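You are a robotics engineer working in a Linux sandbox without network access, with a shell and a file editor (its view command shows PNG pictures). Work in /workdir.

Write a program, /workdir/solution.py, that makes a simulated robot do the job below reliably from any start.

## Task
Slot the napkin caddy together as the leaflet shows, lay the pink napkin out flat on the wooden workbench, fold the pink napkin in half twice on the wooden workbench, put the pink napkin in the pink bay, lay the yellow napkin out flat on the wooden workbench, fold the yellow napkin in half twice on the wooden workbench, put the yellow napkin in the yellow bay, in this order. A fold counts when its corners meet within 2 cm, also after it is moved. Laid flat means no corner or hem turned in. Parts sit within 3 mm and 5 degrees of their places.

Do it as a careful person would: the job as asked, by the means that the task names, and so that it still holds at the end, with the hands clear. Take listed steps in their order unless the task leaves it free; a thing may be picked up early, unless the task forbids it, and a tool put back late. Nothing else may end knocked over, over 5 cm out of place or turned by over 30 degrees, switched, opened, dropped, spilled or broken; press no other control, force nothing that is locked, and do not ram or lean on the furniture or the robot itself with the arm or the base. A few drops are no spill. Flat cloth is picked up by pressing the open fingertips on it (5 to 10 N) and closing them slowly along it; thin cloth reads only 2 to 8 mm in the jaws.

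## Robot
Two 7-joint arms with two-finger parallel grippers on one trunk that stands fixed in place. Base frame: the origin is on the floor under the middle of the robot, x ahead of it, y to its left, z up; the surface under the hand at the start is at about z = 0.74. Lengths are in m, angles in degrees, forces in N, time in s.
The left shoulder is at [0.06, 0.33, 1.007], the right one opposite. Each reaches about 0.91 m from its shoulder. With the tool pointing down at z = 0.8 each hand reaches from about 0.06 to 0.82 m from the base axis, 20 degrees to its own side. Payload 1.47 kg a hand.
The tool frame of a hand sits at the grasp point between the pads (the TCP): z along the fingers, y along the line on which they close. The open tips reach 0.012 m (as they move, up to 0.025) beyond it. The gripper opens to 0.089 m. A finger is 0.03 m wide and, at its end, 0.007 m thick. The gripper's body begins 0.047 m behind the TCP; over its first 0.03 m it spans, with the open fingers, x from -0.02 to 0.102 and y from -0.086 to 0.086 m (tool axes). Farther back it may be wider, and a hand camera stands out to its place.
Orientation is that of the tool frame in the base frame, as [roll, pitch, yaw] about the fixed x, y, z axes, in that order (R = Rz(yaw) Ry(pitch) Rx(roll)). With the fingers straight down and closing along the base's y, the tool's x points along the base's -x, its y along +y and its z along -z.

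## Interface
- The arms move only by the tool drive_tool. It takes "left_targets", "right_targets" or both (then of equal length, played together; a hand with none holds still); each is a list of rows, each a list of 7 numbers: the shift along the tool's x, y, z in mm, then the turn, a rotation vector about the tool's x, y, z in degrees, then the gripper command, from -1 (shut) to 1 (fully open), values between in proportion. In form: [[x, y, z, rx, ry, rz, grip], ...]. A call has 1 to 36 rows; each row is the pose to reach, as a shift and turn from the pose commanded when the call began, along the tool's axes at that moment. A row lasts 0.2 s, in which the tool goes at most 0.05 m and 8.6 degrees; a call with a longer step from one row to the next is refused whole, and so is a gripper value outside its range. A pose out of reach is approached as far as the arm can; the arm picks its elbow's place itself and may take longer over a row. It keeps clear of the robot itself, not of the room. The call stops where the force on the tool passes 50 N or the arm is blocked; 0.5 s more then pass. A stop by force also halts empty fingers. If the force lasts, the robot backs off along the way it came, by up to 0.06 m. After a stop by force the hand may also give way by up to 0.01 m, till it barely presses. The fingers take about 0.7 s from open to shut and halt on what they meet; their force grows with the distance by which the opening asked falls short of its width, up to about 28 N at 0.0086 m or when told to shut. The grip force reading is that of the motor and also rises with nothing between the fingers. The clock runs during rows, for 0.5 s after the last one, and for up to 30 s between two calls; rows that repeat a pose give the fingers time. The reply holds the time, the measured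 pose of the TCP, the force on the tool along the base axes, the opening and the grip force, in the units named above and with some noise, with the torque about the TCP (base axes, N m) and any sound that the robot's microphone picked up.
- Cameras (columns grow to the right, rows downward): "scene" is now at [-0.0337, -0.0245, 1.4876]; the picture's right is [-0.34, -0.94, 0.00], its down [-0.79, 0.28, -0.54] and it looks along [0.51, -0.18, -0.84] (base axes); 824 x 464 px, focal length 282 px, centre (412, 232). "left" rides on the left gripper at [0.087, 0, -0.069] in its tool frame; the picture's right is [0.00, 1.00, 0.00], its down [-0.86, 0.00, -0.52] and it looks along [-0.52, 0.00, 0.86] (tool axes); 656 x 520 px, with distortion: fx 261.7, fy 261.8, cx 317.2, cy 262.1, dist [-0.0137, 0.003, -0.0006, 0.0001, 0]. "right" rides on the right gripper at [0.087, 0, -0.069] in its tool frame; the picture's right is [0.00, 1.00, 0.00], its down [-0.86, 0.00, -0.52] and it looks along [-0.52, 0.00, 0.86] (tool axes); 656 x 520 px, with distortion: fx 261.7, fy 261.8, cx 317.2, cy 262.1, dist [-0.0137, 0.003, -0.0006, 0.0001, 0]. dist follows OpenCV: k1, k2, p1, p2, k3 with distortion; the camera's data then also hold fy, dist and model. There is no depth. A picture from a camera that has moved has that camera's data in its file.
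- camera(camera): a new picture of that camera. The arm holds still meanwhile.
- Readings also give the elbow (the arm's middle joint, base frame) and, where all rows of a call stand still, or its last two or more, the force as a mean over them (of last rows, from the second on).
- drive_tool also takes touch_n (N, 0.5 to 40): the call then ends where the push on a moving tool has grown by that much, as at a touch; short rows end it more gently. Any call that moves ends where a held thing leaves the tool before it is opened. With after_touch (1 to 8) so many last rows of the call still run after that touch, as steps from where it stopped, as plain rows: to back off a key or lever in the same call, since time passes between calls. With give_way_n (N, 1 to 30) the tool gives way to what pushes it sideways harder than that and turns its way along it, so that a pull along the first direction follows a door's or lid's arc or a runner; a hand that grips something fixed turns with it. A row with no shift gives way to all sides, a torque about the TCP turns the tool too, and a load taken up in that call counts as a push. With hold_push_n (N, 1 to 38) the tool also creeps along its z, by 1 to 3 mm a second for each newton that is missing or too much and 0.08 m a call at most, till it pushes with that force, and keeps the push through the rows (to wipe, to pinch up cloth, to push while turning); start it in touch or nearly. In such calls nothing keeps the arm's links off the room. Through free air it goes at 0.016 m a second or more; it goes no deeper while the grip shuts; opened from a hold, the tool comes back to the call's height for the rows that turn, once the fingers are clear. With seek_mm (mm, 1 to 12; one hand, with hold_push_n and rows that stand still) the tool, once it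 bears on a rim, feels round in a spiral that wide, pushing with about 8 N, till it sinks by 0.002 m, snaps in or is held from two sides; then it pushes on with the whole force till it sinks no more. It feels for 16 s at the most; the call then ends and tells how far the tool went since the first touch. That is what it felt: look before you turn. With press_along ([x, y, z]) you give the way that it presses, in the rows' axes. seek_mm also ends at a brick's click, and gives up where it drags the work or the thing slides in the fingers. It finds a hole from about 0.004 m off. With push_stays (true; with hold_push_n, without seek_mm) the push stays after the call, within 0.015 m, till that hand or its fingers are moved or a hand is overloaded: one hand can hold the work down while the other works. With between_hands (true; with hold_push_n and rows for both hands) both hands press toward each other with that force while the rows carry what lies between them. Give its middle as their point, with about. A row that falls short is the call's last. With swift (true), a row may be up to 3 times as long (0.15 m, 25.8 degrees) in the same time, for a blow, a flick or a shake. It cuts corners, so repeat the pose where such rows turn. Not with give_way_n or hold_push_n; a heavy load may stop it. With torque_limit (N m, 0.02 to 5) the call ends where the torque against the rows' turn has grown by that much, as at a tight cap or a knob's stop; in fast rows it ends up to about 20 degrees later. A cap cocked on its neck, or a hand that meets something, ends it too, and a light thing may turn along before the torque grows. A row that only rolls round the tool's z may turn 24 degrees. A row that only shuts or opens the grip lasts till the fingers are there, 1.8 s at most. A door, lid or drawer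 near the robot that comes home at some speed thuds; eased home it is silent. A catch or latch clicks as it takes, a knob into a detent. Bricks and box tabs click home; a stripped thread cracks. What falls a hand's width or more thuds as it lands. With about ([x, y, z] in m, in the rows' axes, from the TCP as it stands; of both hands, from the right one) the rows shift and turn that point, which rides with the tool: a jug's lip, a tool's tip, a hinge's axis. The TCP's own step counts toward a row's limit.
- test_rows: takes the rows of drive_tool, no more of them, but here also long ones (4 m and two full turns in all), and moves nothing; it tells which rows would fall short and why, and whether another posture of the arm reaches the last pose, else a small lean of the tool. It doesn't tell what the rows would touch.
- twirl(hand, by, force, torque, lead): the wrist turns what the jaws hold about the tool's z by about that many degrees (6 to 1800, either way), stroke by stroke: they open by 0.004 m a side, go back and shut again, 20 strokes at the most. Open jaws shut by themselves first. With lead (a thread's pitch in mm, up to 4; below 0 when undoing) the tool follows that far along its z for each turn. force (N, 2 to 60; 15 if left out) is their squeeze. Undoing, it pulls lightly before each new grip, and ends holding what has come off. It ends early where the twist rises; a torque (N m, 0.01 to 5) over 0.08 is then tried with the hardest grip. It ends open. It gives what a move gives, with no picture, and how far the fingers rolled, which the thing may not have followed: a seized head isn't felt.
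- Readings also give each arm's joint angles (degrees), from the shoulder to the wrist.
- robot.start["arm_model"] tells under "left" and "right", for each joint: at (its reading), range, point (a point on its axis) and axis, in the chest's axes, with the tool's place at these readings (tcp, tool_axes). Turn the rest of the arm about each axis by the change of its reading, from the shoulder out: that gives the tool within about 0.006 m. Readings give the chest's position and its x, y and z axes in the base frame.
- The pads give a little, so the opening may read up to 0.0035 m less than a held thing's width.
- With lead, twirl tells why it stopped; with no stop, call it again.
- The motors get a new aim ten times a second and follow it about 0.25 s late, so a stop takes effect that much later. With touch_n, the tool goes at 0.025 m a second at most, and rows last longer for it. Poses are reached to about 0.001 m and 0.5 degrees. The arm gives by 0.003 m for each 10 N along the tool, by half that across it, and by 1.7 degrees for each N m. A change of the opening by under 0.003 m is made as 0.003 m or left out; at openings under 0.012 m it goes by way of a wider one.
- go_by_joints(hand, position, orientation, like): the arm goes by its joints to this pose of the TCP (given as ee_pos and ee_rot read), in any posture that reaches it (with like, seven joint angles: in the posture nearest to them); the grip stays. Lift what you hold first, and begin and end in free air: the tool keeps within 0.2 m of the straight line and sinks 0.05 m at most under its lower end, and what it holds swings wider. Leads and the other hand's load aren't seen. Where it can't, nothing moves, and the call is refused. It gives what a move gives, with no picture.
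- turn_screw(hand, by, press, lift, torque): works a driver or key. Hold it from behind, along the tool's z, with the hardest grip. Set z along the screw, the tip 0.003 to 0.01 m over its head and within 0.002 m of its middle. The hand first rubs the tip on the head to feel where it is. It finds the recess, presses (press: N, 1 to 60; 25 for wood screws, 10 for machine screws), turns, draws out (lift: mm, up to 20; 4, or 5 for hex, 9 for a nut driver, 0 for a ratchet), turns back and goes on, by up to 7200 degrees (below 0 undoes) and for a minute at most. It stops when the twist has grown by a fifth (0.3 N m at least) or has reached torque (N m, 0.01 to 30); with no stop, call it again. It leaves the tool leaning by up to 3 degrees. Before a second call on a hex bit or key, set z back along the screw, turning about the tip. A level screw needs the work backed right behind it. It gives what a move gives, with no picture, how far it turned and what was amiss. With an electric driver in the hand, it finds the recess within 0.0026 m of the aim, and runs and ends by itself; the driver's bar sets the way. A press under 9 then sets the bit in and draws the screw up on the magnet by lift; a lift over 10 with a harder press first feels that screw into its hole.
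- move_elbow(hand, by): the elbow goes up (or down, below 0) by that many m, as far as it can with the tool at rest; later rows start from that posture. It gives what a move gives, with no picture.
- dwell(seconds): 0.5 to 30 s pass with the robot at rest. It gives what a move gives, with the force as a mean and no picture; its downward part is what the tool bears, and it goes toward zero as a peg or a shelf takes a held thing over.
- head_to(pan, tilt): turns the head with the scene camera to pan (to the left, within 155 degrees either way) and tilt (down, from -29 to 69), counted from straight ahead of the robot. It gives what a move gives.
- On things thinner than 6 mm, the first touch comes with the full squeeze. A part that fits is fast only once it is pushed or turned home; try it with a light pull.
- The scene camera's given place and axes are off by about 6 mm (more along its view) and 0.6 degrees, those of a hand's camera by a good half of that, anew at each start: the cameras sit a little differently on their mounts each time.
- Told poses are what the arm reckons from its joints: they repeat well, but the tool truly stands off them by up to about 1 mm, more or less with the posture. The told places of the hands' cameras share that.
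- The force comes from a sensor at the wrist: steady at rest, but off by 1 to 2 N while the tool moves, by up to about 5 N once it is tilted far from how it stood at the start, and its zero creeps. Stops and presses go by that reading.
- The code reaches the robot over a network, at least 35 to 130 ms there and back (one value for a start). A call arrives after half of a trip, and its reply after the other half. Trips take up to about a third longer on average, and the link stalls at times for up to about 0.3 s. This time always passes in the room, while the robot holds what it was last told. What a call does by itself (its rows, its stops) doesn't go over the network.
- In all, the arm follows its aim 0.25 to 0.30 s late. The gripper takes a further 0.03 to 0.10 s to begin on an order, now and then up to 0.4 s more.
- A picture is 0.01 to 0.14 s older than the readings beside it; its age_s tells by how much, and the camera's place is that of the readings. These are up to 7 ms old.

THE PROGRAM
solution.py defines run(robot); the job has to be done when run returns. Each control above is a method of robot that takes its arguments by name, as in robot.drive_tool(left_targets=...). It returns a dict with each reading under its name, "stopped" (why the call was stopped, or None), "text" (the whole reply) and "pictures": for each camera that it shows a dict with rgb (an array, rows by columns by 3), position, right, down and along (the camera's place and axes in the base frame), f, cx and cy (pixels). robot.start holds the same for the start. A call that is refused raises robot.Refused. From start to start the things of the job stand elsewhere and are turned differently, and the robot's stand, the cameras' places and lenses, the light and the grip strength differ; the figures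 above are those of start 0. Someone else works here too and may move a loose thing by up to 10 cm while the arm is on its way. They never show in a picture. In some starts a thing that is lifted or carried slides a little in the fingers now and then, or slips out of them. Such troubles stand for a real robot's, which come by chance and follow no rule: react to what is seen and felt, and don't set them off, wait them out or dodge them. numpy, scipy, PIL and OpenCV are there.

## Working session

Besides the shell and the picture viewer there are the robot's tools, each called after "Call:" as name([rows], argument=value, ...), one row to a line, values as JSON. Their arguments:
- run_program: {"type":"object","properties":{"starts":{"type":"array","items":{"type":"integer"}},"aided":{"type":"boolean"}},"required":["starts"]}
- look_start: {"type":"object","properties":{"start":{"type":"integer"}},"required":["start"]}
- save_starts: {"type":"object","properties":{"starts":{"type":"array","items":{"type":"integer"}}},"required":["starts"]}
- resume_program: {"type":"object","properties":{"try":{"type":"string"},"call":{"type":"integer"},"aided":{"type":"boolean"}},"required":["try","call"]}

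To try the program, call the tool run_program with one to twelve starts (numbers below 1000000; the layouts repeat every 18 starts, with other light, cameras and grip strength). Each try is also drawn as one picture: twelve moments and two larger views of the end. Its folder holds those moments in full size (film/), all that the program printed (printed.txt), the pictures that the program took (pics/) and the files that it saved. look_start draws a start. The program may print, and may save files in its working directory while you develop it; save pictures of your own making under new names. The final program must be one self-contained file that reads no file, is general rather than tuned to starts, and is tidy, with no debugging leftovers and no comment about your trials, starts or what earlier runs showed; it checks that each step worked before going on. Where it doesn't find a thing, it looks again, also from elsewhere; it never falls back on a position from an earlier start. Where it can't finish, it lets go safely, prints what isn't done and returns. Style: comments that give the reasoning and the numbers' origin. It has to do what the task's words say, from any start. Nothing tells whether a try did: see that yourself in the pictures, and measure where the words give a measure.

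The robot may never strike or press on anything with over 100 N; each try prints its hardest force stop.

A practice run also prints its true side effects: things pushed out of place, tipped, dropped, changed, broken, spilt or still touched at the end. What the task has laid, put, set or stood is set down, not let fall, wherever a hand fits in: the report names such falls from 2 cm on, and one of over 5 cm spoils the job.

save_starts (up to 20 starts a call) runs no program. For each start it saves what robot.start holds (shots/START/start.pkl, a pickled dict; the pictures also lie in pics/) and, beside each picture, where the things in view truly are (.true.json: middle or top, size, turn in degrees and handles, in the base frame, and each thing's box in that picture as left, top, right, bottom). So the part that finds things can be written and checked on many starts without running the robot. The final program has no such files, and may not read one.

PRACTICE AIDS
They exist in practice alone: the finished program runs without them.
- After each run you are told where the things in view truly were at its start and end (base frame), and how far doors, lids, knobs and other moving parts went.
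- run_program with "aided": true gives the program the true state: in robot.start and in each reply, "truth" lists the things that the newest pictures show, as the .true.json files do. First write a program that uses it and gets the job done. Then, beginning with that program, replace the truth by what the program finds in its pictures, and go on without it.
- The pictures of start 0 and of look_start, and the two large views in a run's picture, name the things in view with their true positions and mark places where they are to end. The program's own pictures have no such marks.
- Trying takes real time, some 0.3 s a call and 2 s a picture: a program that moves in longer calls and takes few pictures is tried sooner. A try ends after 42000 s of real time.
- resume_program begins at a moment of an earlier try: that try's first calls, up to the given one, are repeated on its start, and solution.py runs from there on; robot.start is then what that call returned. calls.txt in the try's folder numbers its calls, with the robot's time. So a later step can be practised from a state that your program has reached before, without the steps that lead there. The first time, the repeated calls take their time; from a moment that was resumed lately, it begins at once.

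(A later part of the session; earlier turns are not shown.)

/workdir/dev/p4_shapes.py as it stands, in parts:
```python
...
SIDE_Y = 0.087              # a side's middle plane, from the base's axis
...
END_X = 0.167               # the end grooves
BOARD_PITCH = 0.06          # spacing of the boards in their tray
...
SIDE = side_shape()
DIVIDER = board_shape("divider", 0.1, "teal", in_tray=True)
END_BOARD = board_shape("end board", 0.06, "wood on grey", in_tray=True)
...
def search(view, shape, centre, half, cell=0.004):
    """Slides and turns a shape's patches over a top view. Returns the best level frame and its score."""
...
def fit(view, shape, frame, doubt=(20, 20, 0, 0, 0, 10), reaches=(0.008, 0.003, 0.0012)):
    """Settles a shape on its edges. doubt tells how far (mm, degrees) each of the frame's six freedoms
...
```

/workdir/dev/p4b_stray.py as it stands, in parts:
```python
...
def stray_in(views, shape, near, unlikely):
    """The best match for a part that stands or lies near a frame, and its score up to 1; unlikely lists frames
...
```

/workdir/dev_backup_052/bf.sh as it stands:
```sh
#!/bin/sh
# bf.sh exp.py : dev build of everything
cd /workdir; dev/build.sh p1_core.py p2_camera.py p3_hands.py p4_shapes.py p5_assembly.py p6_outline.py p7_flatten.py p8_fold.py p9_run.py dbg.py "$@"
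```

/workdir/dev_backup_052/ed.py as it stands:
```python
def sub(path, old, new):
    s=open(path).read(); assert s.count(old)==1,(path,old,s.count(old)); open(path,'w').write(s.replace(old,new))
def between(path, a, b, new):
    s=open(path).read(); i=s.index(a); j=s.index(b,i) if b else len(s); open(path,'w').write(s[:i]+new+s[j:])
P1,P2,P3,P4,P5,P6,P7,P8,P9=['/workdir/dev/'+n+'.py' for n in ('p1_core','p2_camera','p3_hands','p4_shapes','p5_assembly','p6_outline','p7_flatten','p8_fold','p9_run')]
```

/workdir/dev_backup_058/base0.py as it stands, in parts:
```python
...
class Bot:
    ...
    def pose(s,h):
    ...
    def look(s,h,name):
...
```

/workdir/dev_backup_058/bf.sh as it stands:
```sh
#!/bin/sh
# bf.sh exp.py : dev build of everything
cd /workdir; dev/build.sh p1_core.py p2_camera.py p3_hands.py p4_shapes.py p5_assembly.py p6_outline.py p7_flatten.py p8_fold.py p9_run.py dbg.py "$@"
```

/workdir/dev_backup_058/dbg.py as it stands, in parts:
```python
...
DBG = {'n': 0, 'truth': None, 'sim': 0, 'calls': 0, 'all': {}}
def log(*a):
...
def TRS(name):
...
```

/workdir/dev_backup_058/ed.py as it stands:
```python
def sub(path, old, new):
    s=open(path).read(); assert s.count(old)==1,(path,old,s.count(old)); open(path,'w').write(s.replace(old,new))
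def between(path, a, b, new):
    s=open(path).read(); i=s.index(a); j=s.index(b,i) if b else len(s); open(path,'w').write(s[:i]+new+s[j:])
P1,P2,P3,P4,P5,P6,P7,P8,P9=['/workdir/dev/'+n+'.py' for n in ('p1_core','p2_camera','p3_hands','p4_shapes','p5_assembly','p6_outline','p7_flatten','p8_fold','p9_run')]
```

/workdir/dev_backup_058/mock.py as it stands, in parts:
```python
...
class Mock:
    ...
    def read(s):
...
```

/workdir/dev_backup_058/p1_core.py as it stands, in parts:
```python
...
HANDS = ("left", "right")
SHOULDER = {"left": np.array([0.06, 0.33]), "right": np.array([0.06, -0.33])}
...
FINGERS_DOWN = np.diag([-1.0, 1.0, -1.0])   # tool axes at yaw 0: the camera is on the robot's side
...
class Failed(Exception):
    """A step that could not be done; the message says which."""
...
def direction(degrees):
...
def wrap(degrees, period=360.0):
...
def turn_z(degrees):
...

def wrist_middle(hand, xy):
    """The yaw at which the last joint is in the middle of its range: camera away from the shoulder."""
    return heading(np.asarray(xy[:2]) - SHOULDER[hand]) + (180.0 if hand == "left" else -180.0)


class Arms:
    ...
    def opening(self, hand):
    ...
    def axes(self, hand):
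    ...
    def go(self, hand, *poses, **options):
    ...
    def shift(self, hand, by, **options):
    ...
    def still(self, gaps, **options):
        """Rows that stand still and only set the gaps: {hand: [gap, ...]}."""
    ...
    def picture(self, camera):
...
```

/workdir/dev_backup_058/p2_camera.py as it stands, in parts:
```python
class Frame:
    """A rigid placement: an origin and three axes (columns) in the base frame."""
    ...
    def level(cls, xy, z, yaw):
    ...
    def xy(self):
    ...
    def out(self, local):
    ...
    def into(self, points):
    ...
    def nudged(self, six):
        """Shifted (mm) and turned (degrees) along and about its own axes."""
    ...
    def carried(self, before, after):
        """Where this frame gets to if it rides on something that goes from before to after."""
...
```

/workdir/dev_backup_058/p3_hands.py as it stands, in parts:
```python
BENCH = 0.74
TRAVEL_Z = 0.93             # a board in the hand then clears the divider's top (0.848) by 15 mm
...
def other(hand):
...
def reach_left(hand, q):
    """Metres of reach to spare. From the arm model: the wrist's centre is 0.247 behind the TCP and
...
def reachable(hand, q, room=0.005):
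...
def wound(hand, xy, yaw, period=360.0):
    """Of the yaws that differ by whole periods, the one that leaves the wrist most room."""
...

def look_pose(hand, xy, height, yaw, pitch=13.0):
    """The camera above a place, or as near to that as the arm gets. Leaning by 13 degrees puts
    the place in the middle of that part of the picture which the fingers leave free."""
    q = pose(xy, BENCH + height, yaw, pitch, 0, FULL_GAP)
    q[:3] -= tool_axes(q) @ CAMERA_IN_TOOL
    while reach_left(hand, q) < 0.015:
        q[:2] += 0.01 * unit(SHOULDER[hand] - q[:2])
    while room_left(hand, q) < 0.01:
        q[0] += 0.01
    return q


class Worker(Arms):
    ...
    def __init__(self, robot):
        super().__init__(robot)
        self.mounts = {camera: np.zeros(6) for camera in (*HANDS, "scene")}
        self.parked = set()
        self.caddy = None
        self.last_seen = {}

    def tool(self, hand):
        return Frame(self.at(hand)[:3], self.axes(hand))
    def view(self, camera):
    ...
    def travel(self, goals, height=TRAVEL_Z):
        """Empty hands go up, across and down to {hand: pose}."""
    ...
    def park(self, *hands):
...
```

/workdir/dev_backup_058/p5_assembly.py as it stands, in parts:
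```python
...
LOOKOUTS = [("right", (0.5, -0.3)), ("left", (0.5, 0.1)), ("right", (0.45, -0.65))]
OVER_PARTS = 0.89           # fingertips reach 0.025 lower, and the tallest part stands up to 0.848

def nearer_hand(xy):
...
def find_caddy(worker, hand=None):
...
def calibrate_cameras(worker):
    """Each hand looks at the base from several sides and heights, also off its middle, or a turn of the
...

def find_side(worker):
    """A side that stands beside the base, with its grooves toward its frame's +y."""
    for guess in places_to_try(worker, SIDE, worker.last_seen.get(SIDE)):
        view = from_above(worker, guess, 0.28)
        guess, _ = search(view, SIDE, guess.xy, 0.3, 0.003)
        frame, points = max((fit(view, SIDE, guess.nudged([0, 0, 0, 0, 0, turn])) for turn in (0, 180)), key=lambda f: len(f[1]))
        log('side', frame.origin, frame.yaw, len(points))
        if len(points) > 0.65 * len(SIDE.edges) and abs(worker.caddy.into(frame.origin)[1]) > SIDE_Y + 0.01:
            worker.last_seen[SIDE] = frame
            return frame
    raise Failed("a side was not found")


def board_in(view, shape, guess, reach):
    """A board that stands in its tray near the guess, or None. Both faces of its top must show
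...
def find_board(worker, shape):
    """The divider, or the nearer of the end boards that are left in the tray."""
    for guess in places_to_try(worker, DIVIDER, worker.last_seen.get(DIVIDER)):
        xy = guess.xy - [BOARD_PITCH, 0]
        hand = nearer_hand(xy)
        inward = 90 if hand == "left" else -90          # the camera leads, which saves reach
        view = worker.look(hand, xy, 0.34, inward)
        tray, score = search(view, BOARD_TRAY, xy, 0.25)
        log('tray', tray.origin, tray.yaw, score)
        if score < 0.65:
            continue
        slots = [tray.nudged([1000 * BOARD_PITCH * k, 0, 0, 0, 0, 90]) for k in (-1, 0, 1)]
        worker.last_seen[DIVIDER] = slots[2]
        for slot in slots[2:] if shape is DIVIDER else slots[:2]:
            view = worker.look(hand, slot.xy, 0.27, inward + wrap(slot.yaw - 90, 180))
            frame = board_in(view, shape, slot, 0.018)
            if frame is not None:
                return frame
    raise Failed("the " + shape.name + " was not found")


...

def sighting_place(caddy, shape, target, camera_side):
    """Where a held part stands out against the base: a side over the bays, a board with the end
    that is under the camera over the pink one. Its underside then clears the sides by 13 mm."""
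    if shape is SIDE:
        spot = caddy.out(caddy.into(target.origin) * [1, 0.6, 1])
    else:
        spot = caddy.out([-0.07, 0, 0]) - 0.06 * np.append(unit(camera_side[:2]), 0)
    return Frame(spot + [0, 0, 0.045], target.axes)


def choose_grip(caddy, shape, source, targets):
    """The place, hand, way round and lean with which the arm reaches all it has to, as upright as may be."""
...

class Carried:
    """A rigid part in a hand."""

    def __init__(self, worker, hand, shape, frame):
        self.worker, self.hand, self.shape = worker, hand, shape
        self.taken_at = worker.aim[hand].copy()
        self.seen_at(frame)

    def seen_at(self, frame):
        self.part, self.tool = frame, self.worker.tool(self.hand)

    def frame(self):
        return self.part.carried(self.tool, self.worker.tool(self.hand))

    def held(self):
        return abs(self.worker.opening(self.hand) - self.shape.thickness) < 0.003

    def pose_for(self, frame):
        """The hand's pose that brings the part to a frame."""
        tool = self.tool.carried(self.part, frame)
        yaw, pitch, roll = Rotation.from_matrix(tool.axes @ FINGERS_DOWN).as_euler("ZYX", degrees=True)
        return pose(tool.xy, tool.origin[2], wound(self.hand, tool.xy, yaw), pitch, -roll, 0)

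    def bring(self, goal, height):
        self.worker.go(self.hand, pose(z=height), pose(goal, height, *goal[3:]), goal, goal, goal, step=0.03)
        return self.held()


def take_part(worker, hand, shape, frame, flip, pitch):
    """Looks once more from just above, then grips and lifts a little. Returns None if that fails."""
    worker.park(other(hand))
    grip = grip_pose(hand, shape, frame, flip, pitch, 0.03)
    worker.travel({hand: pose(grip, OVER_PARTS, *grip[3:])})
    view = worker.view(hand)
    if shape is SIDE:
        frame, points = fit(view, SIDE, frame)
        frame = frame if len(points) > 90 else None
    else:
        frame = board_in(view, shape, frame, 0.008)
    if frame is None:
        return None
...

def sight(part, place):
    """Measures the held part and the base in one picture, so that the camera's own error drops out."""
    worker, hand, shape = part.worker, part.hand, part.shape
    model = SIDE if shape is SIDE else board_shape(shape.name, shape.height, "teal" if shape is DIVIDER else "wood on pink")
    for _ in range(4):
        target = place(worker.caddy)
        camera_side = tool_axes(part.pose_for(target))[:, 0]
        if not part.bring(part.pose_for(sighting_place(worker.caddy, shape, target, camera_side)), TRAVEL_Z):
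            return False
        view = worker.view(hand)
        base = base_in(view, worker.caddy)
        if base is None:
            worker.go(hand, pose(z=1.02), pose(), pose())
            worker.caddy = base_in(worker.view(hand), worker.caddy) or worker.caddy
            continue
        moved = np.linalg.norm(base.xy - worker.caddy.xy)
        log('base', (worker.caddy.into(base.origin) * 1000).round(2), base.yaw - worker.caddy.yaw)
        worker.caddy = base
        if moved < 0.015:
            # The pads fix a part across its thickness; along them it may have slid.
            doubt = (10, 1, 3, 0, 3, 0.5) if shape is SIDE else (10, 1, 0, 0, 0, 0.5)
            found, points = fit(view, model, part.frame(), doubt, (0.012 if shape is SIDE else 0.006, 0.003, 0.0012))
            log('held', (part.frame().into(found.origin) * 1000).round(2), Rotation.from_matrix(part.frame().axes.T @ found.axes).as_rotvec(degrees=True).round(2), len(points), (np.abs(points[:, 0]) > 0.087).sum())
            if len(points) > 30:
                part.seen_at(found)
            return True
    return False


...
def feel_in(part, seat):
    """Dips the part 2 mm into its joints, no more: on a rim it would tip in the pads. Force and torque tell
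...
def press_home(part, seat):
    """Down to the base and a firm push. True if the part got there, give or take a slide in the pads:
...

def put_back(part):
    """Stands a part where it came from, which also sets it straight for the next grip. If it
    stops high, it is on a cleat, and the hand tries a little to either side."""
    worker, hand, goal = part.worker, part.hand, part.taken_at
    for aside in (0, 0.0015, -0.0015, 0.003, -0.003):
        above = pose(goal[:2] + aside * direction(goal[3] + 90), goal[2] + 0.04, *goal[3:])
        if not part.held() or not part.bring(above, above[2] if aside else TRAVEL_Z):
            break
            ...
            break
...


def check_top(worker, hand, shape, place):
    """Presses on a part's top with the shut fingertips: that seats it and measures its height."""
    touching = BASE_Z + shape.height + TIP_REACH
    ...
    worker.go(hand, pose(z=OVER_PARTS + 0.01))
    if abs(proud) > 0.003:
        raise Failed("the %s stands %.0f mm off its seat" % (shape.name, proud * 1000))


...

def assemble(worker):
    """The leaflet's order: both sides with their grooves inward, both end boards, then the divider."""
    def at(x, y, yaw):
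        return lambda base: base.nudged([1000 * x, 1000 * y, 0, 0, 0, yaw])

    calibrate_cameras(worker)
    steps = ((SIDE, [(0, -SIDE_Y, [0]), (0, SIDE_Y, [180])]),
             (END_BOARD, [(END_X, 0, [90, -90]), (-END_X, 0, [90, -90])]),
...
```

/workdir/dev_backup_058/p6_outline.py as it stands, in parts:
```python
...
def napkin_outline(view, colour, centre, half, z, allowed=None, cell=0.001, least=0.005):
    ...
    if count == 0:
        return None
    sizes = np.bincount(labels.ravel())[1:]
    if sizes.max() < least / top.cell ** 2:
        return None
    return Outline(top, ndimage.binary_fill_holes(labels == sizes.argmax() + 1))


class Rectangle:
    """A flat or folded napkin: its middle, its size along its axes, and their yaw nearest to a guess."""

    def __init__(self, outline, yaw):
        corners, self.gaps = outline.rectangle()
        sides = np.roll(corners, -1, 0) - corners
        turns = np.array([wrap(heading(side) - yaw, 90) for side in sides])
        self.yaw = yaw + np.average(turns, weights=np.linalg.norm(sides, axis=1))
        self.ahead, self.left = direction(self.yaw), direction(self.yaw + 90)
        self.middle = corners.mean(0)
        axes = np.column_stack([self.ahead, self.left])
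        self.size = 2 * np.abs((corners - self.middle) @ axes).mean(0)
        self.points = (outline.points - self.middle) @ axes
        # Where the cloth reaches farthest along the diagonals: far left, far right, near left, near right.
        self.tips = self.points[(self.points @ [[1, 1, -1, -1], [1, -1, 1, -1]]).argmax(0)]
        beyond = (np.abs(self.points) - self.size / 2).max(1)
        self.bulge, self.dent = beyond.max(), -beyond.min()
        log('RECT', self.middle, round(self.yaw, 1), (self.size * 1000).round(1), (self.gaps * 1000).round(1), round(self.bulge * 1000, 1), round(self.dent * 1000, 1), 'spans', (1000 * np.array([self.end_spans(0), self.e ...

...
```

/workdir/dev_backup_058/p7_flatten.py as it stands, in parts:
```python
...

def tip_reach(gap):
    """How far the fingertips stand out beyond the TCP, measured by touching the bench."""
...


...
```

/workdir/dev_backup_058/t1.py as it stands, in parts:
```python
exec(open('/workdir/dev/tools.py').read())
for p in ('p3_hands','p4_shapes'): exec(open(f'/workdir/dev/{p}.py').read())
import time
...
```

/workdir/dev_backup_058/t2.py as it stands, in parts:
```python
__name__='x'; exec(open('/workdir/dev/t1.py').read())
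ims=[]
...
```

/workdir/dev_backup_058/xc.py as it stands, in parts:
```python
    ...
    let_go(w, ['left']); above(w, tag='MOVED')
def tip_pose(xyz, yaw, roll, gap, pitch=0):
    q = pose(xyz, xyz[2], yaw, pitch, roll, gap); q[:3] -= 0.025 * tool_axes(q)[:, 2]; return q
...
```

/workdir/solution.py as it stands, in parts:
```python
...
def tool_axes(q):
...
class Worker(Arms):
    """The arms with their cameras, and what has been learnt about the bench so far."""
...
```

```bash
cd /workdir; cat > /tmp/e2.py <<'EOF'
exec(open('/workdir/dev/ed.py').read())
# tip_reach moves to the core
s=open(P7).read(); i=s.index('def tip_reach'); j=s.index('def tip_pose'); t=s[i:j]; open(P7,'w').write(s[:i]+s[j:])
sub(P1,'def wrist_middle(',t+'def wrist_middle(')
sub(P3,'def look_pose(','''def pose_of(hand, tool, gap=0.0):
    """The pose in which a hand's tool has that frame."""
    yaw, pitch, roll = Rotation.from_matrix(tool.axes @ FINGERS_DOWN).as_euler("ZYX", degrees=True)
    return pose(tool.xy, tool.origin[2], wound(hand, tool.xy, yaw), pitch, -roll, gap)


def look_pose(''')
sub(P3,'''        self.last_seen = {}
''','''        self.last_seen = {}
        self.astray = None          # where a part left the hand short of its seat
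''')
sub(P5,'''OVER_PARTS = 0.89 ''','''CLEARANCE = 0.052           # a carried part's underside above the base: 20 mm over the sides, as it may slide down
OVER_PARTS = 0.89 ''')
sub(P5,'''    """A side that stands beside the base, with its grooves toward its frame's +y."""
''','''    """A side that stands beside the base, or None."""
''')
sub(P5,'''def find_side(worker):''','''def side_in(view, guess, *doubt):
    """A side turned so that its grooves are toward its frame's +y, and the edge points that bear it out."""
    return max((fit(view, SIDE, guess.nudged([0, 0, 0, 0, 0, turn]), *doubt) for turn in (0, 180)), key=lambda found: len(found[1]))


def find_side(worker):''')
sub(P5,'''        guess, _ = search(view, SIDE, guess.xy, 0.3, 0.003)
        frame, points = max((fit(view, SIDE, guess.nudged([0, 0, 0, 0, 0, turn])) for turn in (0, 180)), key=lambda f: len(f[1]))
''','''        frame, points = side_in(view, search(view, SIDE, guess.xy, 0.3, 0.003)[0])
''')
sub(P5,'''    raise Failed("a side was not found")''','''    return None''')
sub(P5,'''that are left in the tray."""''','''that are left in the tray, or None."""''')
between(P5,'''    raise Failed("the " + shape.name + " was not found")''','def sighting_place','''    return None


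def find_stray(worker, shape, near, unlikely):
    """A part that stands or lies anywhere near a frame, or None. Three viewpoints give its height and slope."""
    hand = nearer_hand(near.xy)
    views = [worker.look(hand, near.xy + aside * direction(near.yaw + 90), 0.31, wound(hand, near.xy, near.yaw + turn, 180))
             for aside, turn in ((0.11, 0), (-0.11, 0), (0, 90))]
    frame, score = stray_in(views, shape, near, unlikely)
    log('NOTE stray', shape.name, 'v%d' % DBG['n'], round(score, 2), frame.out([0, 0, shape.height / 2]), Rotation.from_matrix(frame.axes).as_euler('ZYX', degrees=True).round(1), [(x['centre'], x['yaw'], x['tilt']) for x in TRS('caddy ' + shape.name)])
    if score < 0.35:                # the tray's rim, which looks most like a board, gets up to 0.3
        return None
    return side_in(views[2], frame, (8, 3, 1, 0, 0.3, 1))[0] if shape is SIDE and not lies(frame) else frame


def lies(frame):
    return frame.axes[2, 2] < 0.7


def grip_pose(hand, shape, frame, flip, pitch, gap=0.0):
    """Over a part's middle, with the fingertips 20 mm down its faces."""
    return pose(frame.xy, frame.origin[2] + shape.height + 0.005, wound(hand, frame.xy, frame.yaw + flip), pitch, 0, gap)


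''')
sub(P5,'''over the pink one. Its underside then clears the sides by 13 mm."""''','''over the pink one."""''')
sub(P5,'spot + [0, 0, 0.045]','spot + [0, 0, CLEARANCE]')
between(P5,'class Carried:','def sight(part','''class Carried:
    """A rigid part in a hand, whose jaws are shut on a span of it."""

    def __init__(self, worker, hand, shape, frame, span):
        self.worker, self.hand, self.shape, self.span = worker, hand, shape, span
        self.seen_at(frame)

    def seen_at(self, frame):
        self.part, self.tool = frame, self.worker.tool(self.hand)

    def frame(self):
        return self.part.carried(self.tool, self.worker.tool(self.hand))

    def held(self):
        return abs(self.worker.opening(self.hand) - self.span + 0.0005) < 0.0035

    def pose_for(self, frame):
        """The hand's pose that brings the part to a frame."""
        return pose_of(self.hand, self.tool.carried(self.part, frame))

    def bring(self, goal, height):
        height = max(height, goal[2], self.worker.aim[self.hand][2])
        self.worker.go(self.hand, pose(z=height), pose(goal, height, *goal[3:]), goal, goal, goal, step=0.03)
        return self.held()


def grab(worker, hand, shape, frame, grip, span):
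    """Feels its way in to a pose and shuts the jaws. Returns the Carried, or None once the hand is back."""
    before = worker.aim[hand].copy()
    if not worker.go(hand, grip, step=0.01, touch_n=8):
        worker.still({hand: [0, 0]})
        part = Carried(worker, hand, shape, frame, span)
        if part.held():
            return part
    worker.still({hand: [grip[6]]})
    worker.go(hand, before)
    return None


def take_part(worker, hand, shape, frame, flip, pitch, in_tray):
    """Grips a part that stands level, after one more look if it is in its tray. Returns the Carried, or None."""
    worker.park(other(hand))
    grip = grip_pose(hand, shape, frame, flip, pitch, 0.03)
    worker.travel({hand: pose(grip, OVER_PARTS, *grip[3:])})
    if in_tray and shape is SIDE:
        frame, points = fit(worker.view(hand), SIDE, frame)
        frame = frame if len(points) > 90 else None
    elif in_tray:
        frame = board_in(worker.view(hand), shape, frame, 0.008)
    if frame is None:
        return None
    grip = grip_pose(hand, shape, frame, flip, pitch, 0.03)
    worker.go(hand, pose(grip, OVER_PARTS, *grip[3:]))
    part = grab(worker, hand, shape, frame, grip, shape.thickness)
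    if part:
        worker.shift(hand, [0, 0, 0.02], step=0.01)
    return part


''')
sub(P5,'''        if not part.bring(part.pose_for(sighting_place(worker.caddy, shape, target, camera_side)), TRAVEL_Z):
''','''        goal = part.pose_for(sighting_place(worker.caddy, shape, target, camera_side))
        if not part.held() or not part.bring(goal, 0 if shape is SIDE else TRAVEL_Z):       # nothing tall is in a side's way
''')
between(P5,'def put_back(part):','def check_top','''def standing_place(worker, hand, shape, frame, tool):
    """A free, level place on which a hand can stand a part that it holds like that, or None:
    along the base between the dowels, else on the bench in front of the boards' tray."""
    caddy = worker.caddy
    aside = 40 * np.sign(caddy.into([*SHOULDER[hand], 0])[1])
    groups = [[caddy.nudged([0, aside, 0, 0, 0, turn]) for turn in (0, 180)],
              [Frame.level((0.4, caddy.xy[1] + 0.22), BENCH, yaw) for yaw in (90, -90) if shape is not SIDE]]
    for group in groups:
        for place in sorted(group, key=lambda p: abs(wrap(p.yaw - frame.yaw))):
            q = pose_of(hand, tool.carried(frame, place))
            if all(reachable(hand, pose(q, z, *q[3:]), 0.02) for z in (q[2], TRAVEL_Z)):
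                return place
    return None


def stand(part):
    """Stands a part down and lets go. The press turns it level if it hangs askew in the pads."""
    worker, hand = part.worker, part.hand
    place = standing_place(worker, hand, part.shape, part.frame(), worker.tool(hand))
    if part.held():
        goal = part.pose_for(place) if place else worker.aim[hand].copy()
        if part.bring(pose(goal, TRAVEL_Z, *goal[3:]), TRAVEL_Z):
            worker.go(hand, pose(z=BENCH + part.shape.height - 0.01), step=0.005, touch_n=6)
    log('NOTE stood', part.held(), hand, part.frame().origin)
    worker.astray = part.frame()
    worker.still({hand: [0.03]})
    worker.go(hand, pose(z=max(TRAVEL_Z, worker.aim[hand][2])))


def by_faces(shape, frame, way, along=0.0):
    """The tool on a part's top, so far from its middle toward the camera's side, which is its way * x."""
    return Frame(frame.out([way * along, 0, shape.height + 0.005]), frame.axes * [way, -way, -1])


def by_edges(shape, frame, way, along):
    """The tool on a lying part's edges with the tips level with its underside, and the span that it takes.
    On the divider one finger goes into the handle slot, which begins 64 mm up."""
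    span = min(shape.height, 0.064)
    spot = [way * along, tip_reach(span) - shape.thickness / 2, span / 2]
    return Frame(frame.out(spot), frame.axes @ [[way, 0, 0], [0, 0, -1], [0, way, 0]]), span


def backed(hand, tool, mm, gap):
    return pose_of(hand, tool.nudged([0, 0, -mm, 0, 0, 0]), gap)


def set_level(worker, shape, frame, dice):
    """Stands a part level that stands on a slope. Which grip is tried is left to chance, in case one is blocked."""
    options = []
    for hand, way, pitch in itertools.product(HANDS, (1, -1), (0, 15, 30)):
        tool = by_faces(shape, frame, way).nudged([0, 0, 0, 0, pitch, 0])
        q = pose_of(hand, tool)
        if reachable(hand, q) and standing_place(worker, hand, shape, frame, tool):
            options.append((abs(q[4]) + 15 * dice.random(), hand, tool))
    if not options:
        raise Failed("no hand reaches the " + shape.name + " where it fell")
    _, hand, tool = min(options)
    worker.park(other(hand))
    worker.travel({hand: backed(hand, tool, 60, 0.03)})
    part = grab(worker, hand, shape, frame, pose_of(hand, tool, 0.03), shape.thickness)
    if part:
        stand(part)


def set_upright(worker, shape, frame, dice):
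    """One hand picks a lying part up by its edges and holds it out at 45 degrees; the other takes it by its
    faces and stands it. The grips are 45 mm apart with the cameras outward, which keeps the grippers clear."""
    along = 0.01 if shape is DIVIDER else 0.0225        # the slot is straight for 26 mm each way
    options = []
    for giver, way in itertools.product(HANDS, (1, -1)):
        tool, span = by_edges(shape, frame, way, along)
        meeting = Frame([0.45, 0, 0.95], turn_z(180 * (giver == "right"))).nudged([0, 0, 0, 45, 0, 0])
        second = by_faces(shape, meeting, -way, 0.045 - along)
        if reachable(giver, pose_of(giver, tool)) and standing_place(worker, other(giver), shape, meeting, second):
            options.append((0.1 * dice.random() - reach_left(giver, pose_of(giver, tool)), giver, way, tool, meeting, second))
    if not options:
        raise Failed("no hand reaches the " + shape.name + " where it lies")
    _, giver, way, tool, meeting, second = min(options)
    taker, gap = other(giver), span + 0.016
    log('NOTE upright', giver, way)
    worker.park(taker)
    worker.travel({giver: backed(giver, tool, 50, gap)})
    part = grab(worker, giver, shape, frame, pose_of(giver, tool, gap), span)
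    if part is None:
        return
    worker.shift(giver, 0.02 * frame.axes[:, 1], step=0.01)
    passed = None
    if part.held() and part.bring(part.pose_for(meeting), TRAVEL_Z):
        worker.travel({taker: backed(taker, second, 130, 0.03)})
        worker.go(taker, backed(taker, second, 45, 0.03))
        passed = grab(worker, taker, shape, meeting, pose_of(taker, second, 0.03), shape.thickness)
        worker.picture('scene'); log('NOTE passed', bool(passed), part.held(), 'v%d' % DBG['n'])
    if not passed and part.held():          # it is laid back
        worker.park(taker)
        part.bring(backed(giver, tool, 30, 0), TRAVEL_Z)
        worker.go(giver, pose_of(giver, tool), step=0.005, touch_n=5)
    worker.astray = part.frame()
    worker.still({giver: [gap]})
    worker.go(giver, backed(giver, worker.tool(giver), 80, gap))
    worker.park(giver)
    if passed:
        stand(passed)


''')
sub(P5,'''that seats it and measures its height."""''','''that seats it and measures its height. True if it is home."""''')
between(P5,'    if abs(proud) > 0.003:','def assemble','''    return abs(proud) < 0.003


def fit_part(worker, shape, source, places, in_tray):
    """Takes a part and seats it at one of the places (functions of the base's frame), which it returns, or None."""
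    targets = [place(worker.caddy) for place in places]
    target, hand, flip, pitch = choose_grip(worker.caddy, shape, source, targets)
    place = places[targets.index(target)]
    log('GRIP', shape.name, hand, flip, pitch)
    part = take_part(worker, hand, shape, source, flip, pitch, in_tray)
    if part is None:
        return None
    for _ in range(2):
        if not sight(part, place):
            break
        seat = part.pose_for(place(worker.caddy))
        if feel_in(part, seat) and press_home(part, seat):
            worker.still({hand: [0.03]})
            if check_top(worker, hand, shape, place(worker.caddy)):
                return place
            worker.astray = place(worker.caddy)
            return None
    stand(part)
    return None


def fit_all(worker, shape, spots, spacing):
    """Seats the parts of one kind, which stand so far apart in their tray, at spots (x, y, yaws) of the base.
    One that went astray is fitted first, since it may be in the way of its twin."""
    def at(x, y, yaw):
        return lambda base: base.nudged([1000 * x, 1000 * y, 0, 0, 0, yaw])

    dice = np.random.default_rng(0)
    seated, twins, taken_from = [], [], []
    for _ in range(12):
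        unlikely = [(place(worker.caddy), 1) for place in seated] + [(twin, 0.35) for twin in twins if not seated]
        source = worker.astray and find_stray(worker, shape, worker.astray, unlikely)
        in_tray = not source and (find_side(worker) if shape is SIDE else find_board(worker, shape))
        if in_tray:
            source, twins = in_tray, [in_tray.nudged([0, 1000 * spacing * k, 0, 0, 0, 0]) for k in (1, -1) if len(spots) > 1]
        for near in taken_from[:1] + [worker.caddy]:
            source = source or find_stray(worker, shape, near, unlikely)
        if not source:
            raise Failed("the " + shape.name + " was not found")
        taken_from.append(source)
        worker.astray = None if in_tray else source
        places = {at(x, y, yaw): (x, y, yaws) for x, y, yaws in spots for yaw in yaws}
        if lies(source):
            set_upright(worker, shape, source, dice)
        elif abs(source.axes[2, 0]) > 0.05:             # 3 degrees, twice the error of its slope
            set_level(worker, shape, source, dice)
        elif done := fit_part(worker, shape, source, list(places), bool(in_tray)):
            spots.remove(places[done])
            seated.append(done)
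            worker.astray = None
            if not spots:
                return
            continue
        find_caddy(worker)
    raise Failed("the " + shape.name + " could not be fitted")


''')
between(P5,'def assemble',None,'''def assemble(worker):
    """The leaflet's order: both sides with their grooves inward, both end boards, then the divider."""
    calibrate_cameras(worker)
    fit_all(worker, SIDE, [(0, -SIDE_Y, [0]), (0, SIDE_Y, [180])], 0.05)
    fit_all(worker, END_BOARD, [(END_X, 0, [90, -90]), (-END_X, 0, [90, -90])], BOARD_PITCH)
    fit_all(worker, DIVIDER, [(0, 0, [90, -90])], BOARD_PITCH)
''')
sub('/workdir/dev/bf.sh','p4_shapes.py','p4_shapes.py p4b_stray.py')
sub('/workdir/dev/t1.py',"('p3_hands','p4_shapes')","('p3_hands','p4_shapes','p4b_stray')")
EOF
python3 /tmp/e2.py; cat dev/mock.py; python3 --version
```

```text
exec(open('/workdir/dev/lib.py').read())
if os.path.exists('/workdir/dev/p9_run.py'): exec(open('/workdir/dev/p9_run.py').read())
LOGS=[]; log=lambda *a:LOGS.append(a)
class Refused(Exception): pass
class Mock:
    Refused=Refused
    def __init__(s):
        s.q={'left':pose((0.3,0.4),1.0,180,0,0,0.089),'right':pose((0.3,-0.4),1.0,-180,0,0,0.089)}; s.tag=''; s.start=s.read(); s.worst={}
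    def read(s):
        r={'stopped':None}
        for h,q in s.q.items():
            w=q[3]-wrist_middle(h,q)
            r.update({h+'_ee_pos':q[:3].tolist(),h+'_ee_rot':Rotation.from_matrix(tool_axes(q)).as_euler('xyz',degrees=True).tolist(),h+'_opening':max(q[6],0.0016 if s.tag=='f1' else 0.003),h+'_contact_force':[0,0,0],h+'_joint angles':[0]*6+[w if h=='left' else -w]})
        return r
    def note(s,h,q):
        for k,v in (('reach',reach_left(h,q)),('room',room_left(h,q)),('wrist',168-abs(q[3]-wrist_middle(h,q)))):
            if v<s.worst.get((s.tag,h,k),(0,))[0]: s.worst[s.tag,h,k]=(round(v,3),q.round(3))
    def drive_tool(s,**k):
        for h in HANDS:
            rows=k.get(h+'_targets')
            if rows is None: continue
            assert 1<=len(rows)<=36
            q0=s.q[h].copy(); A=tool_axes(q0); P,Rp=q0[:3],A; q=q0
            for r in rows:
                p=q0[:3]+A@np.array(r[:3])/1000; R=A@Rotation.from_rotvec(r[3:6],degrees=True).as_matrix()
                assert np.linalg.norm(p-P)<=0.0501 and np.degrees(Rotation.from_matrix(Rp.T@R).magnitude())<=8.6,(r,s.tag)
                P,Rp=p,R; y,pi,ro=Rotation.from_matrix(R@FINGERS_DOWN).as_euler('ZYX',degrees=True)
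                q=pose(p,p[2],q[3]+wrap(y-q[3]),pi,-ro,(r[6]+1)/2*FULL_GAP); s.note(h,q)
            s.q[h]=q
        return s.read()
    def go_by_joints(s,hand,position,orientation,like):
        y,pi,ro=Rotation.from_matrix(Rotation.from_euler('xyz',orientation,degrees=True).as_matrix()@FINGERS_DOWN).as_euler('ZYX',degrees=True)
        near=wrist_middle(hand,position)+(like[6] if hand=='left' else -like[6])
        s.q[hand]=pose(position,position[2],near+wrap(y-near),pi,-ro,s.q[hand][6]); s.note(hand,s.q[hand]); return s.read()
    def dwell(s,seconds): return s.read()
class Rc:
    def __init__(s,m,size,yaw=0): s.middle=np.array(m,float); s.size=np.array(size,float); s.yaw=yaw; s.ahead=direction(yaw); s.left=direction(yaw+90); s.top=None; s.tips=np.array([[1,1],[1,-1],[-1,1],[-1,-1]])*s.size/2
    def fits(s,*a): return True
    def end_spans(s,a): return np.array([0.127]*2)
if __name__=='x':
  import json
  RealRect=Rectangle
  for n in range(18):
    T=json.load(open(glob.glob(f'shots/{n}/**/*scene*.true.json',recursive=True)[0])); T=T if isinstance(T,list) else T.get('things',T); c=[t for t in T if t['name']=='napkin caddy'][0]
    r=Mock(); w=Worker(r); w.view=lambda cam:None; cyaw=[v for k,v in c.items() if 'turn' in k or 'yaw' in k][0]+90; w.caddy=Frame.level(c['centre'][:2],BASE_Z,cyaw)
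    sp=Space(X0[n],X0[n]+0.3,w.caddy.xy[1]+0.37,LEFT[n],cKDTree([[9,9]])); size=[[HALF,NAPKIN]]
    def see_napkin(worker,colour,space,height=0.4):
        xy=worker.last_seen[colour]; worker.look('left',xy,height,wound('left',xy,180)); return Rc(xy,size[0])
    napkin_in_bay=lambda w,c,h:Rc(bay_of(w.caddy,c)[0],[HALF]*2); Rectangle=lambda o,y:o; bench_edge=lambda *a:None; base_in=lambda *a:None; corner_shade=lambda *a:0; crimp=lambda c:30
    for col in ('pink','yellow'):
        w.last_seen[col]=sp.middle; sq=Rc(sp.middle,[NAPKIN]*2); size[0]=[HALF,NAPKIN]
        r.tag='iron'; n0=len(LOGS); [iron(w,st+o*(HALF*1.41 if abs(o[0]*o[1])>0.1 else HALF),o) for st,o in strokes(sq,False)]; ok=[l[1][0] for l in LOGS[n0:] if l[0]=='IRON']
        r.tag='f1'; w.last_seen[col]=sp.middle-[0.064,0]; st=first_fold(w,col,sp,sq,True)
        r.tag='f2'; sq=second_fold(w,col,sp,st,True); size[0]=[HALF,HALF]; sq.size=np.array([HALF,HALF])
        r.tag='bay'+col; put_in_bay(w,col,sp,sq)
    print(n,round(cyaw),''.join(ok),[l[1].round(2) for l in LOGS if l[0]=='NOIRON'],{k:v[0] for k,v in r.worst.items()}); LOGS.clear()
Python 3.13.15
```

```bash
cd /workdir; python3 - <<'EOF'
exec(open('/workdir/dev/ed.py').read())
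sub(P5,"worker.picture('scene'); log('NOTE passed', bool(passed), part.held(), 'v%d' % DBG['n'])","log('NOTE passed', bool(worker.picture('scene')) and bool(passed), part.held(), 'v%d' % DBG['n'])")
EOF
cat > dev/exp60.py <<'EOF'
# parts leave the fingers on the way: is each recovered?
_sight=sight
def sight(part, place):
    worker,hand,shape=part.worker,part.hand,part.shape
    rng=np.random.default_rng(DBG['salt']+DBG['calls'])
    k=DBG.setdefault('seen',{}); k[shape.name]=k.get(shape.name,0)+1
    when={'side':1+DBG['salt']%2,'end board':1+(DBG['salt']//2)%2,'divider':1}[shape.name]
    if k[shape.name]!=when or not part.held(): return _sight(part,place)
    target=place(worker.caddy)
    goal=part.pose_for(sighting_place(worker.caddy, shape, target, tool_axes(part.pose_for(target))[:, 0]))
    h=goal[2] if shape is SIDE else 0.93
    t=rng.uniform(0.05,0.9); here=worker.aim[hand].copy(); mid=here+t*(goal-here)
    worker.go(hand,pose(z=h),pose(mid,h,*mid[3:]),pose(mid+min(0.3,1-t)*(goal-here),h,gap=shape.thickness+0.005),pose(),pose(),step=0.03)
    worker.still({hand:[0,0]})
    log('NOTE DROP',shape.name,hand,'t %.2f'%t,mid[:2].round(3),part.held())
    return False
def _run(robot):
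    w=Worker(robot)
    try: assemble(w); log('NOTE ASSEMBLED')
    except Failed as e: log('NOTE FAILED',e)
    w.park(*HANDS)
DBG['limit']=1100
EOF
dev/bf.sh exp60.py; cat dev/build.sh; python3 -c "
import ast,builtins
src=open('solution.py').read(); t=ast.parse(src)
names={n.id for n in ast.walk(t) if isinstance(n,ast.Name) and isinstance(n.ctx,ast.Load)}
defs={n.id for n in ast.walk(t) if isinstance(n,ast.Name) and isinstance(n.ctx,ast.Store)}|{n.name for n in ast.walk(t) if isinstance(n,(ast.FunctionDef,ast.ClassDef,ast.ExceptHandler))}|{a.arg for a in ast.walk(t) if isinstance(a,ast.arg)}|{(a.asname or a.name) for a in ast.walk(t) if isinstance(a,ast.alias)}
print(names-defs-set(dir(builtins)))"
```

```text
#!/bin/sh
# build.sh files... : concatenates dev parts into solution.py
cd /workdir/dev && cat "$@" > ../solution.py && python3 -m py_compile ../solution.py && rm -rf ../__pycache__
set()
```

Call:
run_program(starts=[0,2,4,6,8,9], aided=true)

```text
start 0: the program ran to its end; ended at 180 s after 102 calls; force stops 0; side effects: none; picture: runs/060_start0/film.png
truly, at the start (base frame, m): caddy side middle [0.473, -0.596, 0.762], turned -88.0 degrees; caddy side middle [0.471, -0.546, 0.762], turned 92.0 degrees; caddy end board middle [0.615, -0.133, 0.776], turned -97.0 degrees; caddy end board middle [0.674, -0.14, 0.776], turned -97.0 degrees; caddy divider middle [0.734, -0.148, 0.796], turned -97.0 degrees; pink napkin middle [0.435, 0.223, 0.755], its own corners [[0.406, 0.239, 0.749], [0.371, 0.152, 0.75], [0.509, 0.192, 0.741], [0.485, 0.332, 0.719]], 32% lying open; wooden workbench top [0.648, -0.46, 0.74], turned -90.0 degrees; pink bay top [0.389, -0.39, 0.748], turned -90.0 degrees; yellow napkin middle [0.672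, 0.172, 0.76], its own corners [[0.677, 0.279, 0.743], [0.652, 0.215, 0.741], [0.625, 0.058, 0.741], [0.714, 0.198, 0.767]], 20% lying open; yellow bay top [0.556, -0.39, 0.748], turned -90.0 degrees; napkin caddy middle [0.473, -0.39, 0.756], turned -90.0 degrees; board tray middle [0.674, -0.14, 0.751], turned -97.0 degrees; narrow tray middle [0.472, -0.571, 0.747], turned -88.0 degrees
truly, at the end (base frame, m): caddy side middle [0.475, -0.563, 0.758], turned 92.0 degrees; caddy side middle [0.474, -0.303, 0.764], turned 90.0 degrees; caddy end board middle [0.615, -0.133, 0.776], turned -97.0 degrees; caddy end board middle [0.674, -0.14, 0.776], turned -97.0 degrees; caddy divider middle [0.734, -0.148, 0.796], turned -97.0 degrees; pink napkin middle [0.435, 0.223, 0.755], its own corners [[0.406, 0.239, 0.749], [0.371, 0.152, 0.75], [0.509, 0.192, 0.741], [0.485, 0.332, 0.719]], 32% lying open; wooden workbench top [0.648, -0.46, 0.74], turned -90.0 degrees; pink bay top [0.39, -0.39, 0.748], turned -90.0 degrees; yellow napkin middle [0.672, 0.172, 0.76], its own corners [[0.677, 0.279, 0.743], [0.652, 0.215, 0.741], [0.625, 0.058, 0.741], [0.714, 0.198, 0.767]], 20% lying open; yellow bay top [0.557, -0.39, 0.748], turned -90.0 degrees; narrow tray middle [0.472, -0.571, 0.747], turned -88.0 degrees; napkin caddy middle [0.473, -0.39, 0.756], turned -90.0 degrees

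start 2: the program ran to its end; ended at 768 s after 443 calls; force stops 0; side effects: none; picture: runs/060_start2/film.png
truly, at the start (base frame, m): caddy side middle [0.497, -0.35, 0.762], turned -92.0 degrees; caddy side middle [0.498, -0.3, 0.762], turned 88.0 degrees; caddy end board middle [0.596, 0.091, 0.776], turned -96.0 degrees; caddy end board middle [0.655, 0.085, 0.776], turned -96.0 degrees; caddy divider middle [0.715, 0.079, 0.796], turned -96.0 degrees; pink napkin middle [0.417, 0.412, 0.76], its own corners [[0.404, 0.396, 0.748], [0.34, 0.342, 0.742], [0.463, 0.373, 0.741], [0.469, 0.506, 0.741]], 25% lying open; wooden workbench top [0.648, -0.21, 0.74], turned -90.0 degrees; pink bay top [0.389, -0.14, 0.748], turned -90.0 degrees; yellow napkin middle [0.631, 0.355, 0.757], its own corners [[0.664, 0.46, 0.754], [0.644, 0.394, 0.741], [0.56, 0.293, 0.741], [0.672, 0.395, 0.759]], 21% lying open; yellow bay top [0.556, -0.14, 0.748], turned -90.0 degrees; napkin caddy middle [0.473, -0.14, 0.756], turned -90.0 degrees; narrow tray middle [0.498, -0.325, 0.747], turned -92.0 degrees
truly, at the end (base frame, m): caddy side middle [0.476, -0.238, 0.764], turned -89.0 degrees; caddy side middle [0.474, -0.064, 0.764], turned 91.0 degrees; caddy end board middle [0.308, -0.154, 0.778], turned 90.0 degrees; caddy end board middle [0.642, -0.15, 0.778], turned -90.0 degrees; caddy divider middle [0.475, -0.152, 0.798], turned -90.0 degrees; pink napkin middle [0.417, 0.412, 0.76], its own corners [[0.404, 0.396, 0.748], [0.34, 0.342, 0.742], [0.463, 0.373, 0.741], [0.469, 0.506, 0.741]], 25% lying open; wooden workbench top [0.648, -0.21, 0.74], turned -90.0 degrees; pink bay top [0.391, -0.152, 0.748], turned -90.0 degrees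; yellow napkin middle [0.631, 0.355, 0.757], its own corners [[0.664, 0.46, 0.754], [0.644, 0.394, 0.741], [0.56, 0.293, 0.741], [0.672, 0.395, 0.759]], 21% lying open; yellow bay top [0.558, -0.151, 0.748], turned -90.0 degrees; narrow tray middle [0.498, -0.326, 0.747], turned -92.0 degrees

start 4: the program ran to its end; ended at 122 s after 74 calls; force stops 0; side effects: none; picture: runs/060_start4/film.png
truly, at the start (base frame, m): caddy side middle [0.495, -0.489, 0.762], turned -97.0 degrees; caddy side middle [0.502, -0.439, 0.762], turned 83.0 degrees; caddy end board middle [0.591, -0.038, 0.776], turned -85.0 degrees; caddy end board middle [0.651, -0.032, 0.776], turned -85.0 degrees; caddy divider middle [0.71, -0.027, 0.796], turned -85.0 degrees; pink napkin middle [0.421, 0.315, 0.758], its own corners [[0.392, 0.321, 0.741], [0.388, 0.233, 0.744], [0.475, 0.303, 0.741], [0.46, 0.403, 0.741]], 28% lying open; wooden workbench top [0.648, -0.36, 0.74], turned -90.0 degrees; pink bay top [0.454, -0.252, 0.748], turned -92.0 degrees; yellow napkin middle [0.653, 0.235, 0.754], its own corners [[0.739, 0.311, 0.742], [0.675, 0.286, 0.74], [0.562, 0.127, 0.743], [0.654, 0.273, 0.741]], 31% lying open; yellow bay top [0.621, -0.258, 0.748], turned -92.0 degrees; napkin caddy middle [0.538, -0.255, 0.756], turned -92.0 degrees; narrow tray middle [0.498, -0.464, 0.747], turned -97.0 degrees; board tray middle [0.651, -0.032, 0.751], turned -85.0 degrees
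truly, at the end (base frame, m): caddy side middle [0.495, -0.489, 0.762], turned -97.0 degrees; caddy side middle [0.526, -0.311, 0.754], turned -97.0 degrees; caddy end board middle [0.591, -0.038, 0.776], turned -85.0 degrees; caddy end board middle [0.651, -0.032, 0.776], turned -85.0 degrees; caddy divider middle [0.71, -0.027, 0.796], turned -85.0 degrees; pink napkin middle [0.421, 0.315, 0.758], its own corners [[0.392, 0.321, 0.741], [0.388, 0.233, 0.744], [0.475, 0.303, 0.741], [0.46, 0.403, 0.741]], 28% lying open; wooden workbench top [0.648, -0.36, 0.74], turned -90.0 degrees; pink bay top [0.454, -0.252, 0.748], turned -92.0 degrees; yellow napkin middle [0.653, 0.235, 0.754], its own corners [[0.739, 0.311, 0.742], [0.675, 0.286, 0.74], [0.562, 0.127, 0.743], [0.654, 0.273, 0.741]], 31% lying open; yellow bay top [0.621, -0.258, 0.748], turned -92.0 degrees; narrow tray middle [0.498, -0.464, 0.747], turned -97.0 degrees

start 6: the program ran to its end; ended at 635 s after 369 calls; force stops 0; side effects: none; picture: runs/060_start6/film.png
truly, at the start (base frame, m): caddy side middle [0.48, -0.504, 0.762], turned -81.0 degrees; caddy side middle [0.472, -0.454, 0.762], turned 99.0 degrees; caddy end board middle [0.598, -0.053, 0.776], turned -76.0 degrees; caddy end board middle [0.656, -0.038, 0.776], turned -76.0 degrees; caddy divider middle [0.714, -0.023, 0.796], turned -76.0 degrees; pink napkin middle [0.404, 0.313, 0.758], its own corners [[0.383, 0.335, 0.741], [0.336, 0.262, 0.744], [0.456, 0.229, 0.741], [0.469, 0.423, 0.738]], 35% lying open; wooden workbench top [0.648, -0.36, 0.74], turned -90.0 degrees; pink bay top [0.389, -0.29, 0.748], turned -90.0 degrees; yellow napkin middle [0.631, 0.215, 0.756], its own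 corners [[0.659, 0.316, 0.742], [0.635, 0.251, 0.741], [0.581, 0.11, 0.741], [0.583, 0.24, 0.744]], 26% lying open; yellow bay top [0.556, -0.29, 0.748], turned -90.0 degrees; napkin caddy middle [0.473, -0.29, 0.756], turned -90.0 degrees; board tray middle [0.656, -0.038, 0.751], turned -76.0 degrees; narrow tray middle [0.476, -0.479, 0.747], turned -81.0 degrees
truly, at the end (base frame, m): caddy side middle [0.474, -0.377, 0.764], turned -90.0 degrees; caddy side middle [0.474, -0.203, 0.764], turned 90.0 degrees; caddy end board middle [0.307, -0.291, 0.778], turned -90.0 degrees; caddy end board middle [0.641, -0.291, 0.778], turned 90.0 degrees; caddy divider middle [0.474, -0.29, 0.798], turned 90.0 degrees; pink napkin middle [0.404, 0.313, 0.758], its own corners [[0.383, 0.335, 0.741], [0.336, 0.262, 0.744], [0.456, 0.229, 0.741], [0.469, 0.423, 0.738]], 35% lying open; wooden workbench top [0.648, -0.36, 0.74], turned -90.0 degrees; pink bay top [0.39, -0.29, 0.748], turned -90.0 degrees; yellow napkin middle [0.631, 0.215, 0.756], its own corners [[0.659, 0.316, 0.742], [0.635, 0.251, 0.741], [0.581, 0.11, 0.741], [0.583, 0.24, 0.744]], 26% lying open; yellow bay top [0.557, -0.29, 0.748], turned -90.0 degrees; narrow tray middle [0.476, -0.479, 0.747], turned -81.0 degrees; napkin caddy middle [0.474, -0.29, 0.756], turned -90.0 degrees

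start 8: the program ran to its end; ended at 434 s after 263 calls; force stops 0; side effects: none; picture: runs/060_start8/film.png
truly, at the start (base frame, m): caddy side middle [0.443, -0.466, 0.762], turned -78.0 degrees; caddy side middle [0.433, -0.417, 0.762], turned 102.0 degrees; caddy end board middle [0.518, 0.023, 0.776], turned -87.0 degrees; caddy end board middle [0.578, 0.026, 0.776], turned -87.0 degrees; caddy divider middle [0.638, 0.029, 0.796], turned -87.0 degrees; pink napkin middle [0.339, 0.346, 0.754], its own corners [[0.312, 0.355, 0.741], [0.309, 0.287, 0.741], [0.407, 0.301, 0.741], [0.34, 0.477, 0.731]], 35% lying open; wooden workbench top [0.598, -0.31, 0.74], turned -90.0 degrees; pink bay top [0.315, -0.21, 0.748], turned -95.0 degrees; yellow napkin middle [0.577, 0.254, 0.753], its own corners [[0.659, 0.335, 0.749], [0.598, 0.313, 0.741], [0.474, 0.14, 0.742], [0.606, 0.238, 0.751]], 26% lying open; yellow bay top [0.481, -0.224, 0.748], turned -95.0 degrees; napkin caddy middle [0.398, -0.217, 0.756], turned -95.0 degrees; board tray middle [0.578, 0.026, 0.751], turned -87.0 degrees; narrow tray middle [0.438, -0.442, 0.747], turned -78.0 degrees
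truly, at the end (base frame, m): caddy side middle [0.436, -0.44, 0.758], turned -78.0 degrees; caddy side middle [0.433, -0.417, 0.762], turned 102.0 degrees; caddy end board middle [0.518, 0.023, 0.776], turned -87.0 degrees; caddy end board middle [0.578, 0.026, 0.776], turned -87.0 degrees; caddy divider middle [0.638, 0.029, 0.796], turned -87.0 degrees; pink napkin middle [0.339, 0.346, 0.754], its own corners [[0.312, 0.355, 0.741], [0.309, 0.287, 0.741], [0.407, 0.301, 0.741], [0.34, 0.477, 0.731]], 35% lying open; wooden workbench top [0.598, -0.31, 0.74], turned -90.0 degrees; pink bay top [0.315, -0.21, 0.748], turned -95.0 degrees; yellow napkin middle [0.577, 0.254, 0.753], its own corners [[0.659, 0.335, 0.749], [0.598, 0.313, 0.741], [0.474, 0.14, 0.742], [0.606, 0.238, 0.751]], 26% lying open; yellow bay top [0.481, -0.224, 0.748], turned -95.0 degrees; narrow tray middle [0.438, -0.442, 0.747], turned -78.0 degrees; napkin caddy middle [0.398, -0.217, 0.756], turned -95.0 degrees

start 9: the program ran to its end; ended at 248 s after 138 calls; force stops 0; side effects: none; picture: runs/060_start9/film.png
truly, at the start (base frame, m): caddy side middle [0.468, -0.451, 0.762], turned -93.0 degrees; caddy side middle [0.471, -0.401, 0.762], turned 87.0 degrees; caddy end board middle [0.564, -0.002, 0.776], turned -86.0 degrees; caddy end board middle [0.623, 0.002, 0.776], turned -86.0 degrees; caddy divider middle [0.683, 0.005, 0.796], turned -86.0 degrees; pink napkin middle [0.346, 0.275, 0.758], its own corners [[0.335, 0.306, 0.741], [0.301, 0.245, 0.743], [0.395, 0.231, 0.741], [0.406, 0.343, 0.741]], 25% lying open; wooden workbench top [0.598, -0.31, 0.74], turned -90.0 degrees; pink bay top [0.471, -0.232, 0.748], turned -88.0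 degrees; yellow napkin middle [0.566, 0.237, 0.751], its own corners [[0.641, 0.334, 0.742], [0.584, 0.298, 0.741], [0.451, 0.143, 0.741], [0.645, 0.198, 0.742]], 34% lying open; yellow bay top [0.637, -0.224, 0.748], turned -88.0 degrees; napkin caddy middle [0.554, -0.228, 0.756], turned -88.0 degrees; board tray middle [0.623, 0.002, 0.751], turned -86.0 degrees; narrow tray middle [0.469, -0.426, 0.747], turned -93.0 degrees; leaflet middle [0.865, -0.081, 0.873], turned -92.0 degrees
truly, at the end (base frame, m): caddy side middle [0.499, -0.371, 0.75], turned 76.0 degrees; caddy side middle [0.551, -0.139, 0.764], turned 93.0 degrees; caddy end board middle [0.564, -0.002, 0.776], turned -86.0 degrees; caddy end board middle [0.623, 0.002, 0.776], turned -86.0 degrees; caddy divider middle [0.683, 0.005, 0.796], turned -86.0 degrees; pink napkin middle [0.346, 0.275, 0.758], its own corners [[0.335, 0.306, 0.741], [0.301, 0.245, 0.743], [0.395, 0.231, 0.741], [0.406, 0.343, 0.741]], 25% lying open; wooden workbench top [0.598, -0.31, 0.74], turned -90.0 degrees; pink bay top [0.471, -0.23, 0.748], turned -87.0 degrees; yellow napkin middle [0.566, 0.237, 0.751], its own corners [[0.641, 0.334, 0.742], [0.584, 0.298, 0.741], [0.451, 0.143, 0.741], [0.645, 0.198, 0.742]], 34% lying open; yellow bay top [0.638, -0.222, 0.748], turned -87.0 degrees; narrow tray middle [0.463, -0.45, 0.747], turned -100.0 degrees
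```

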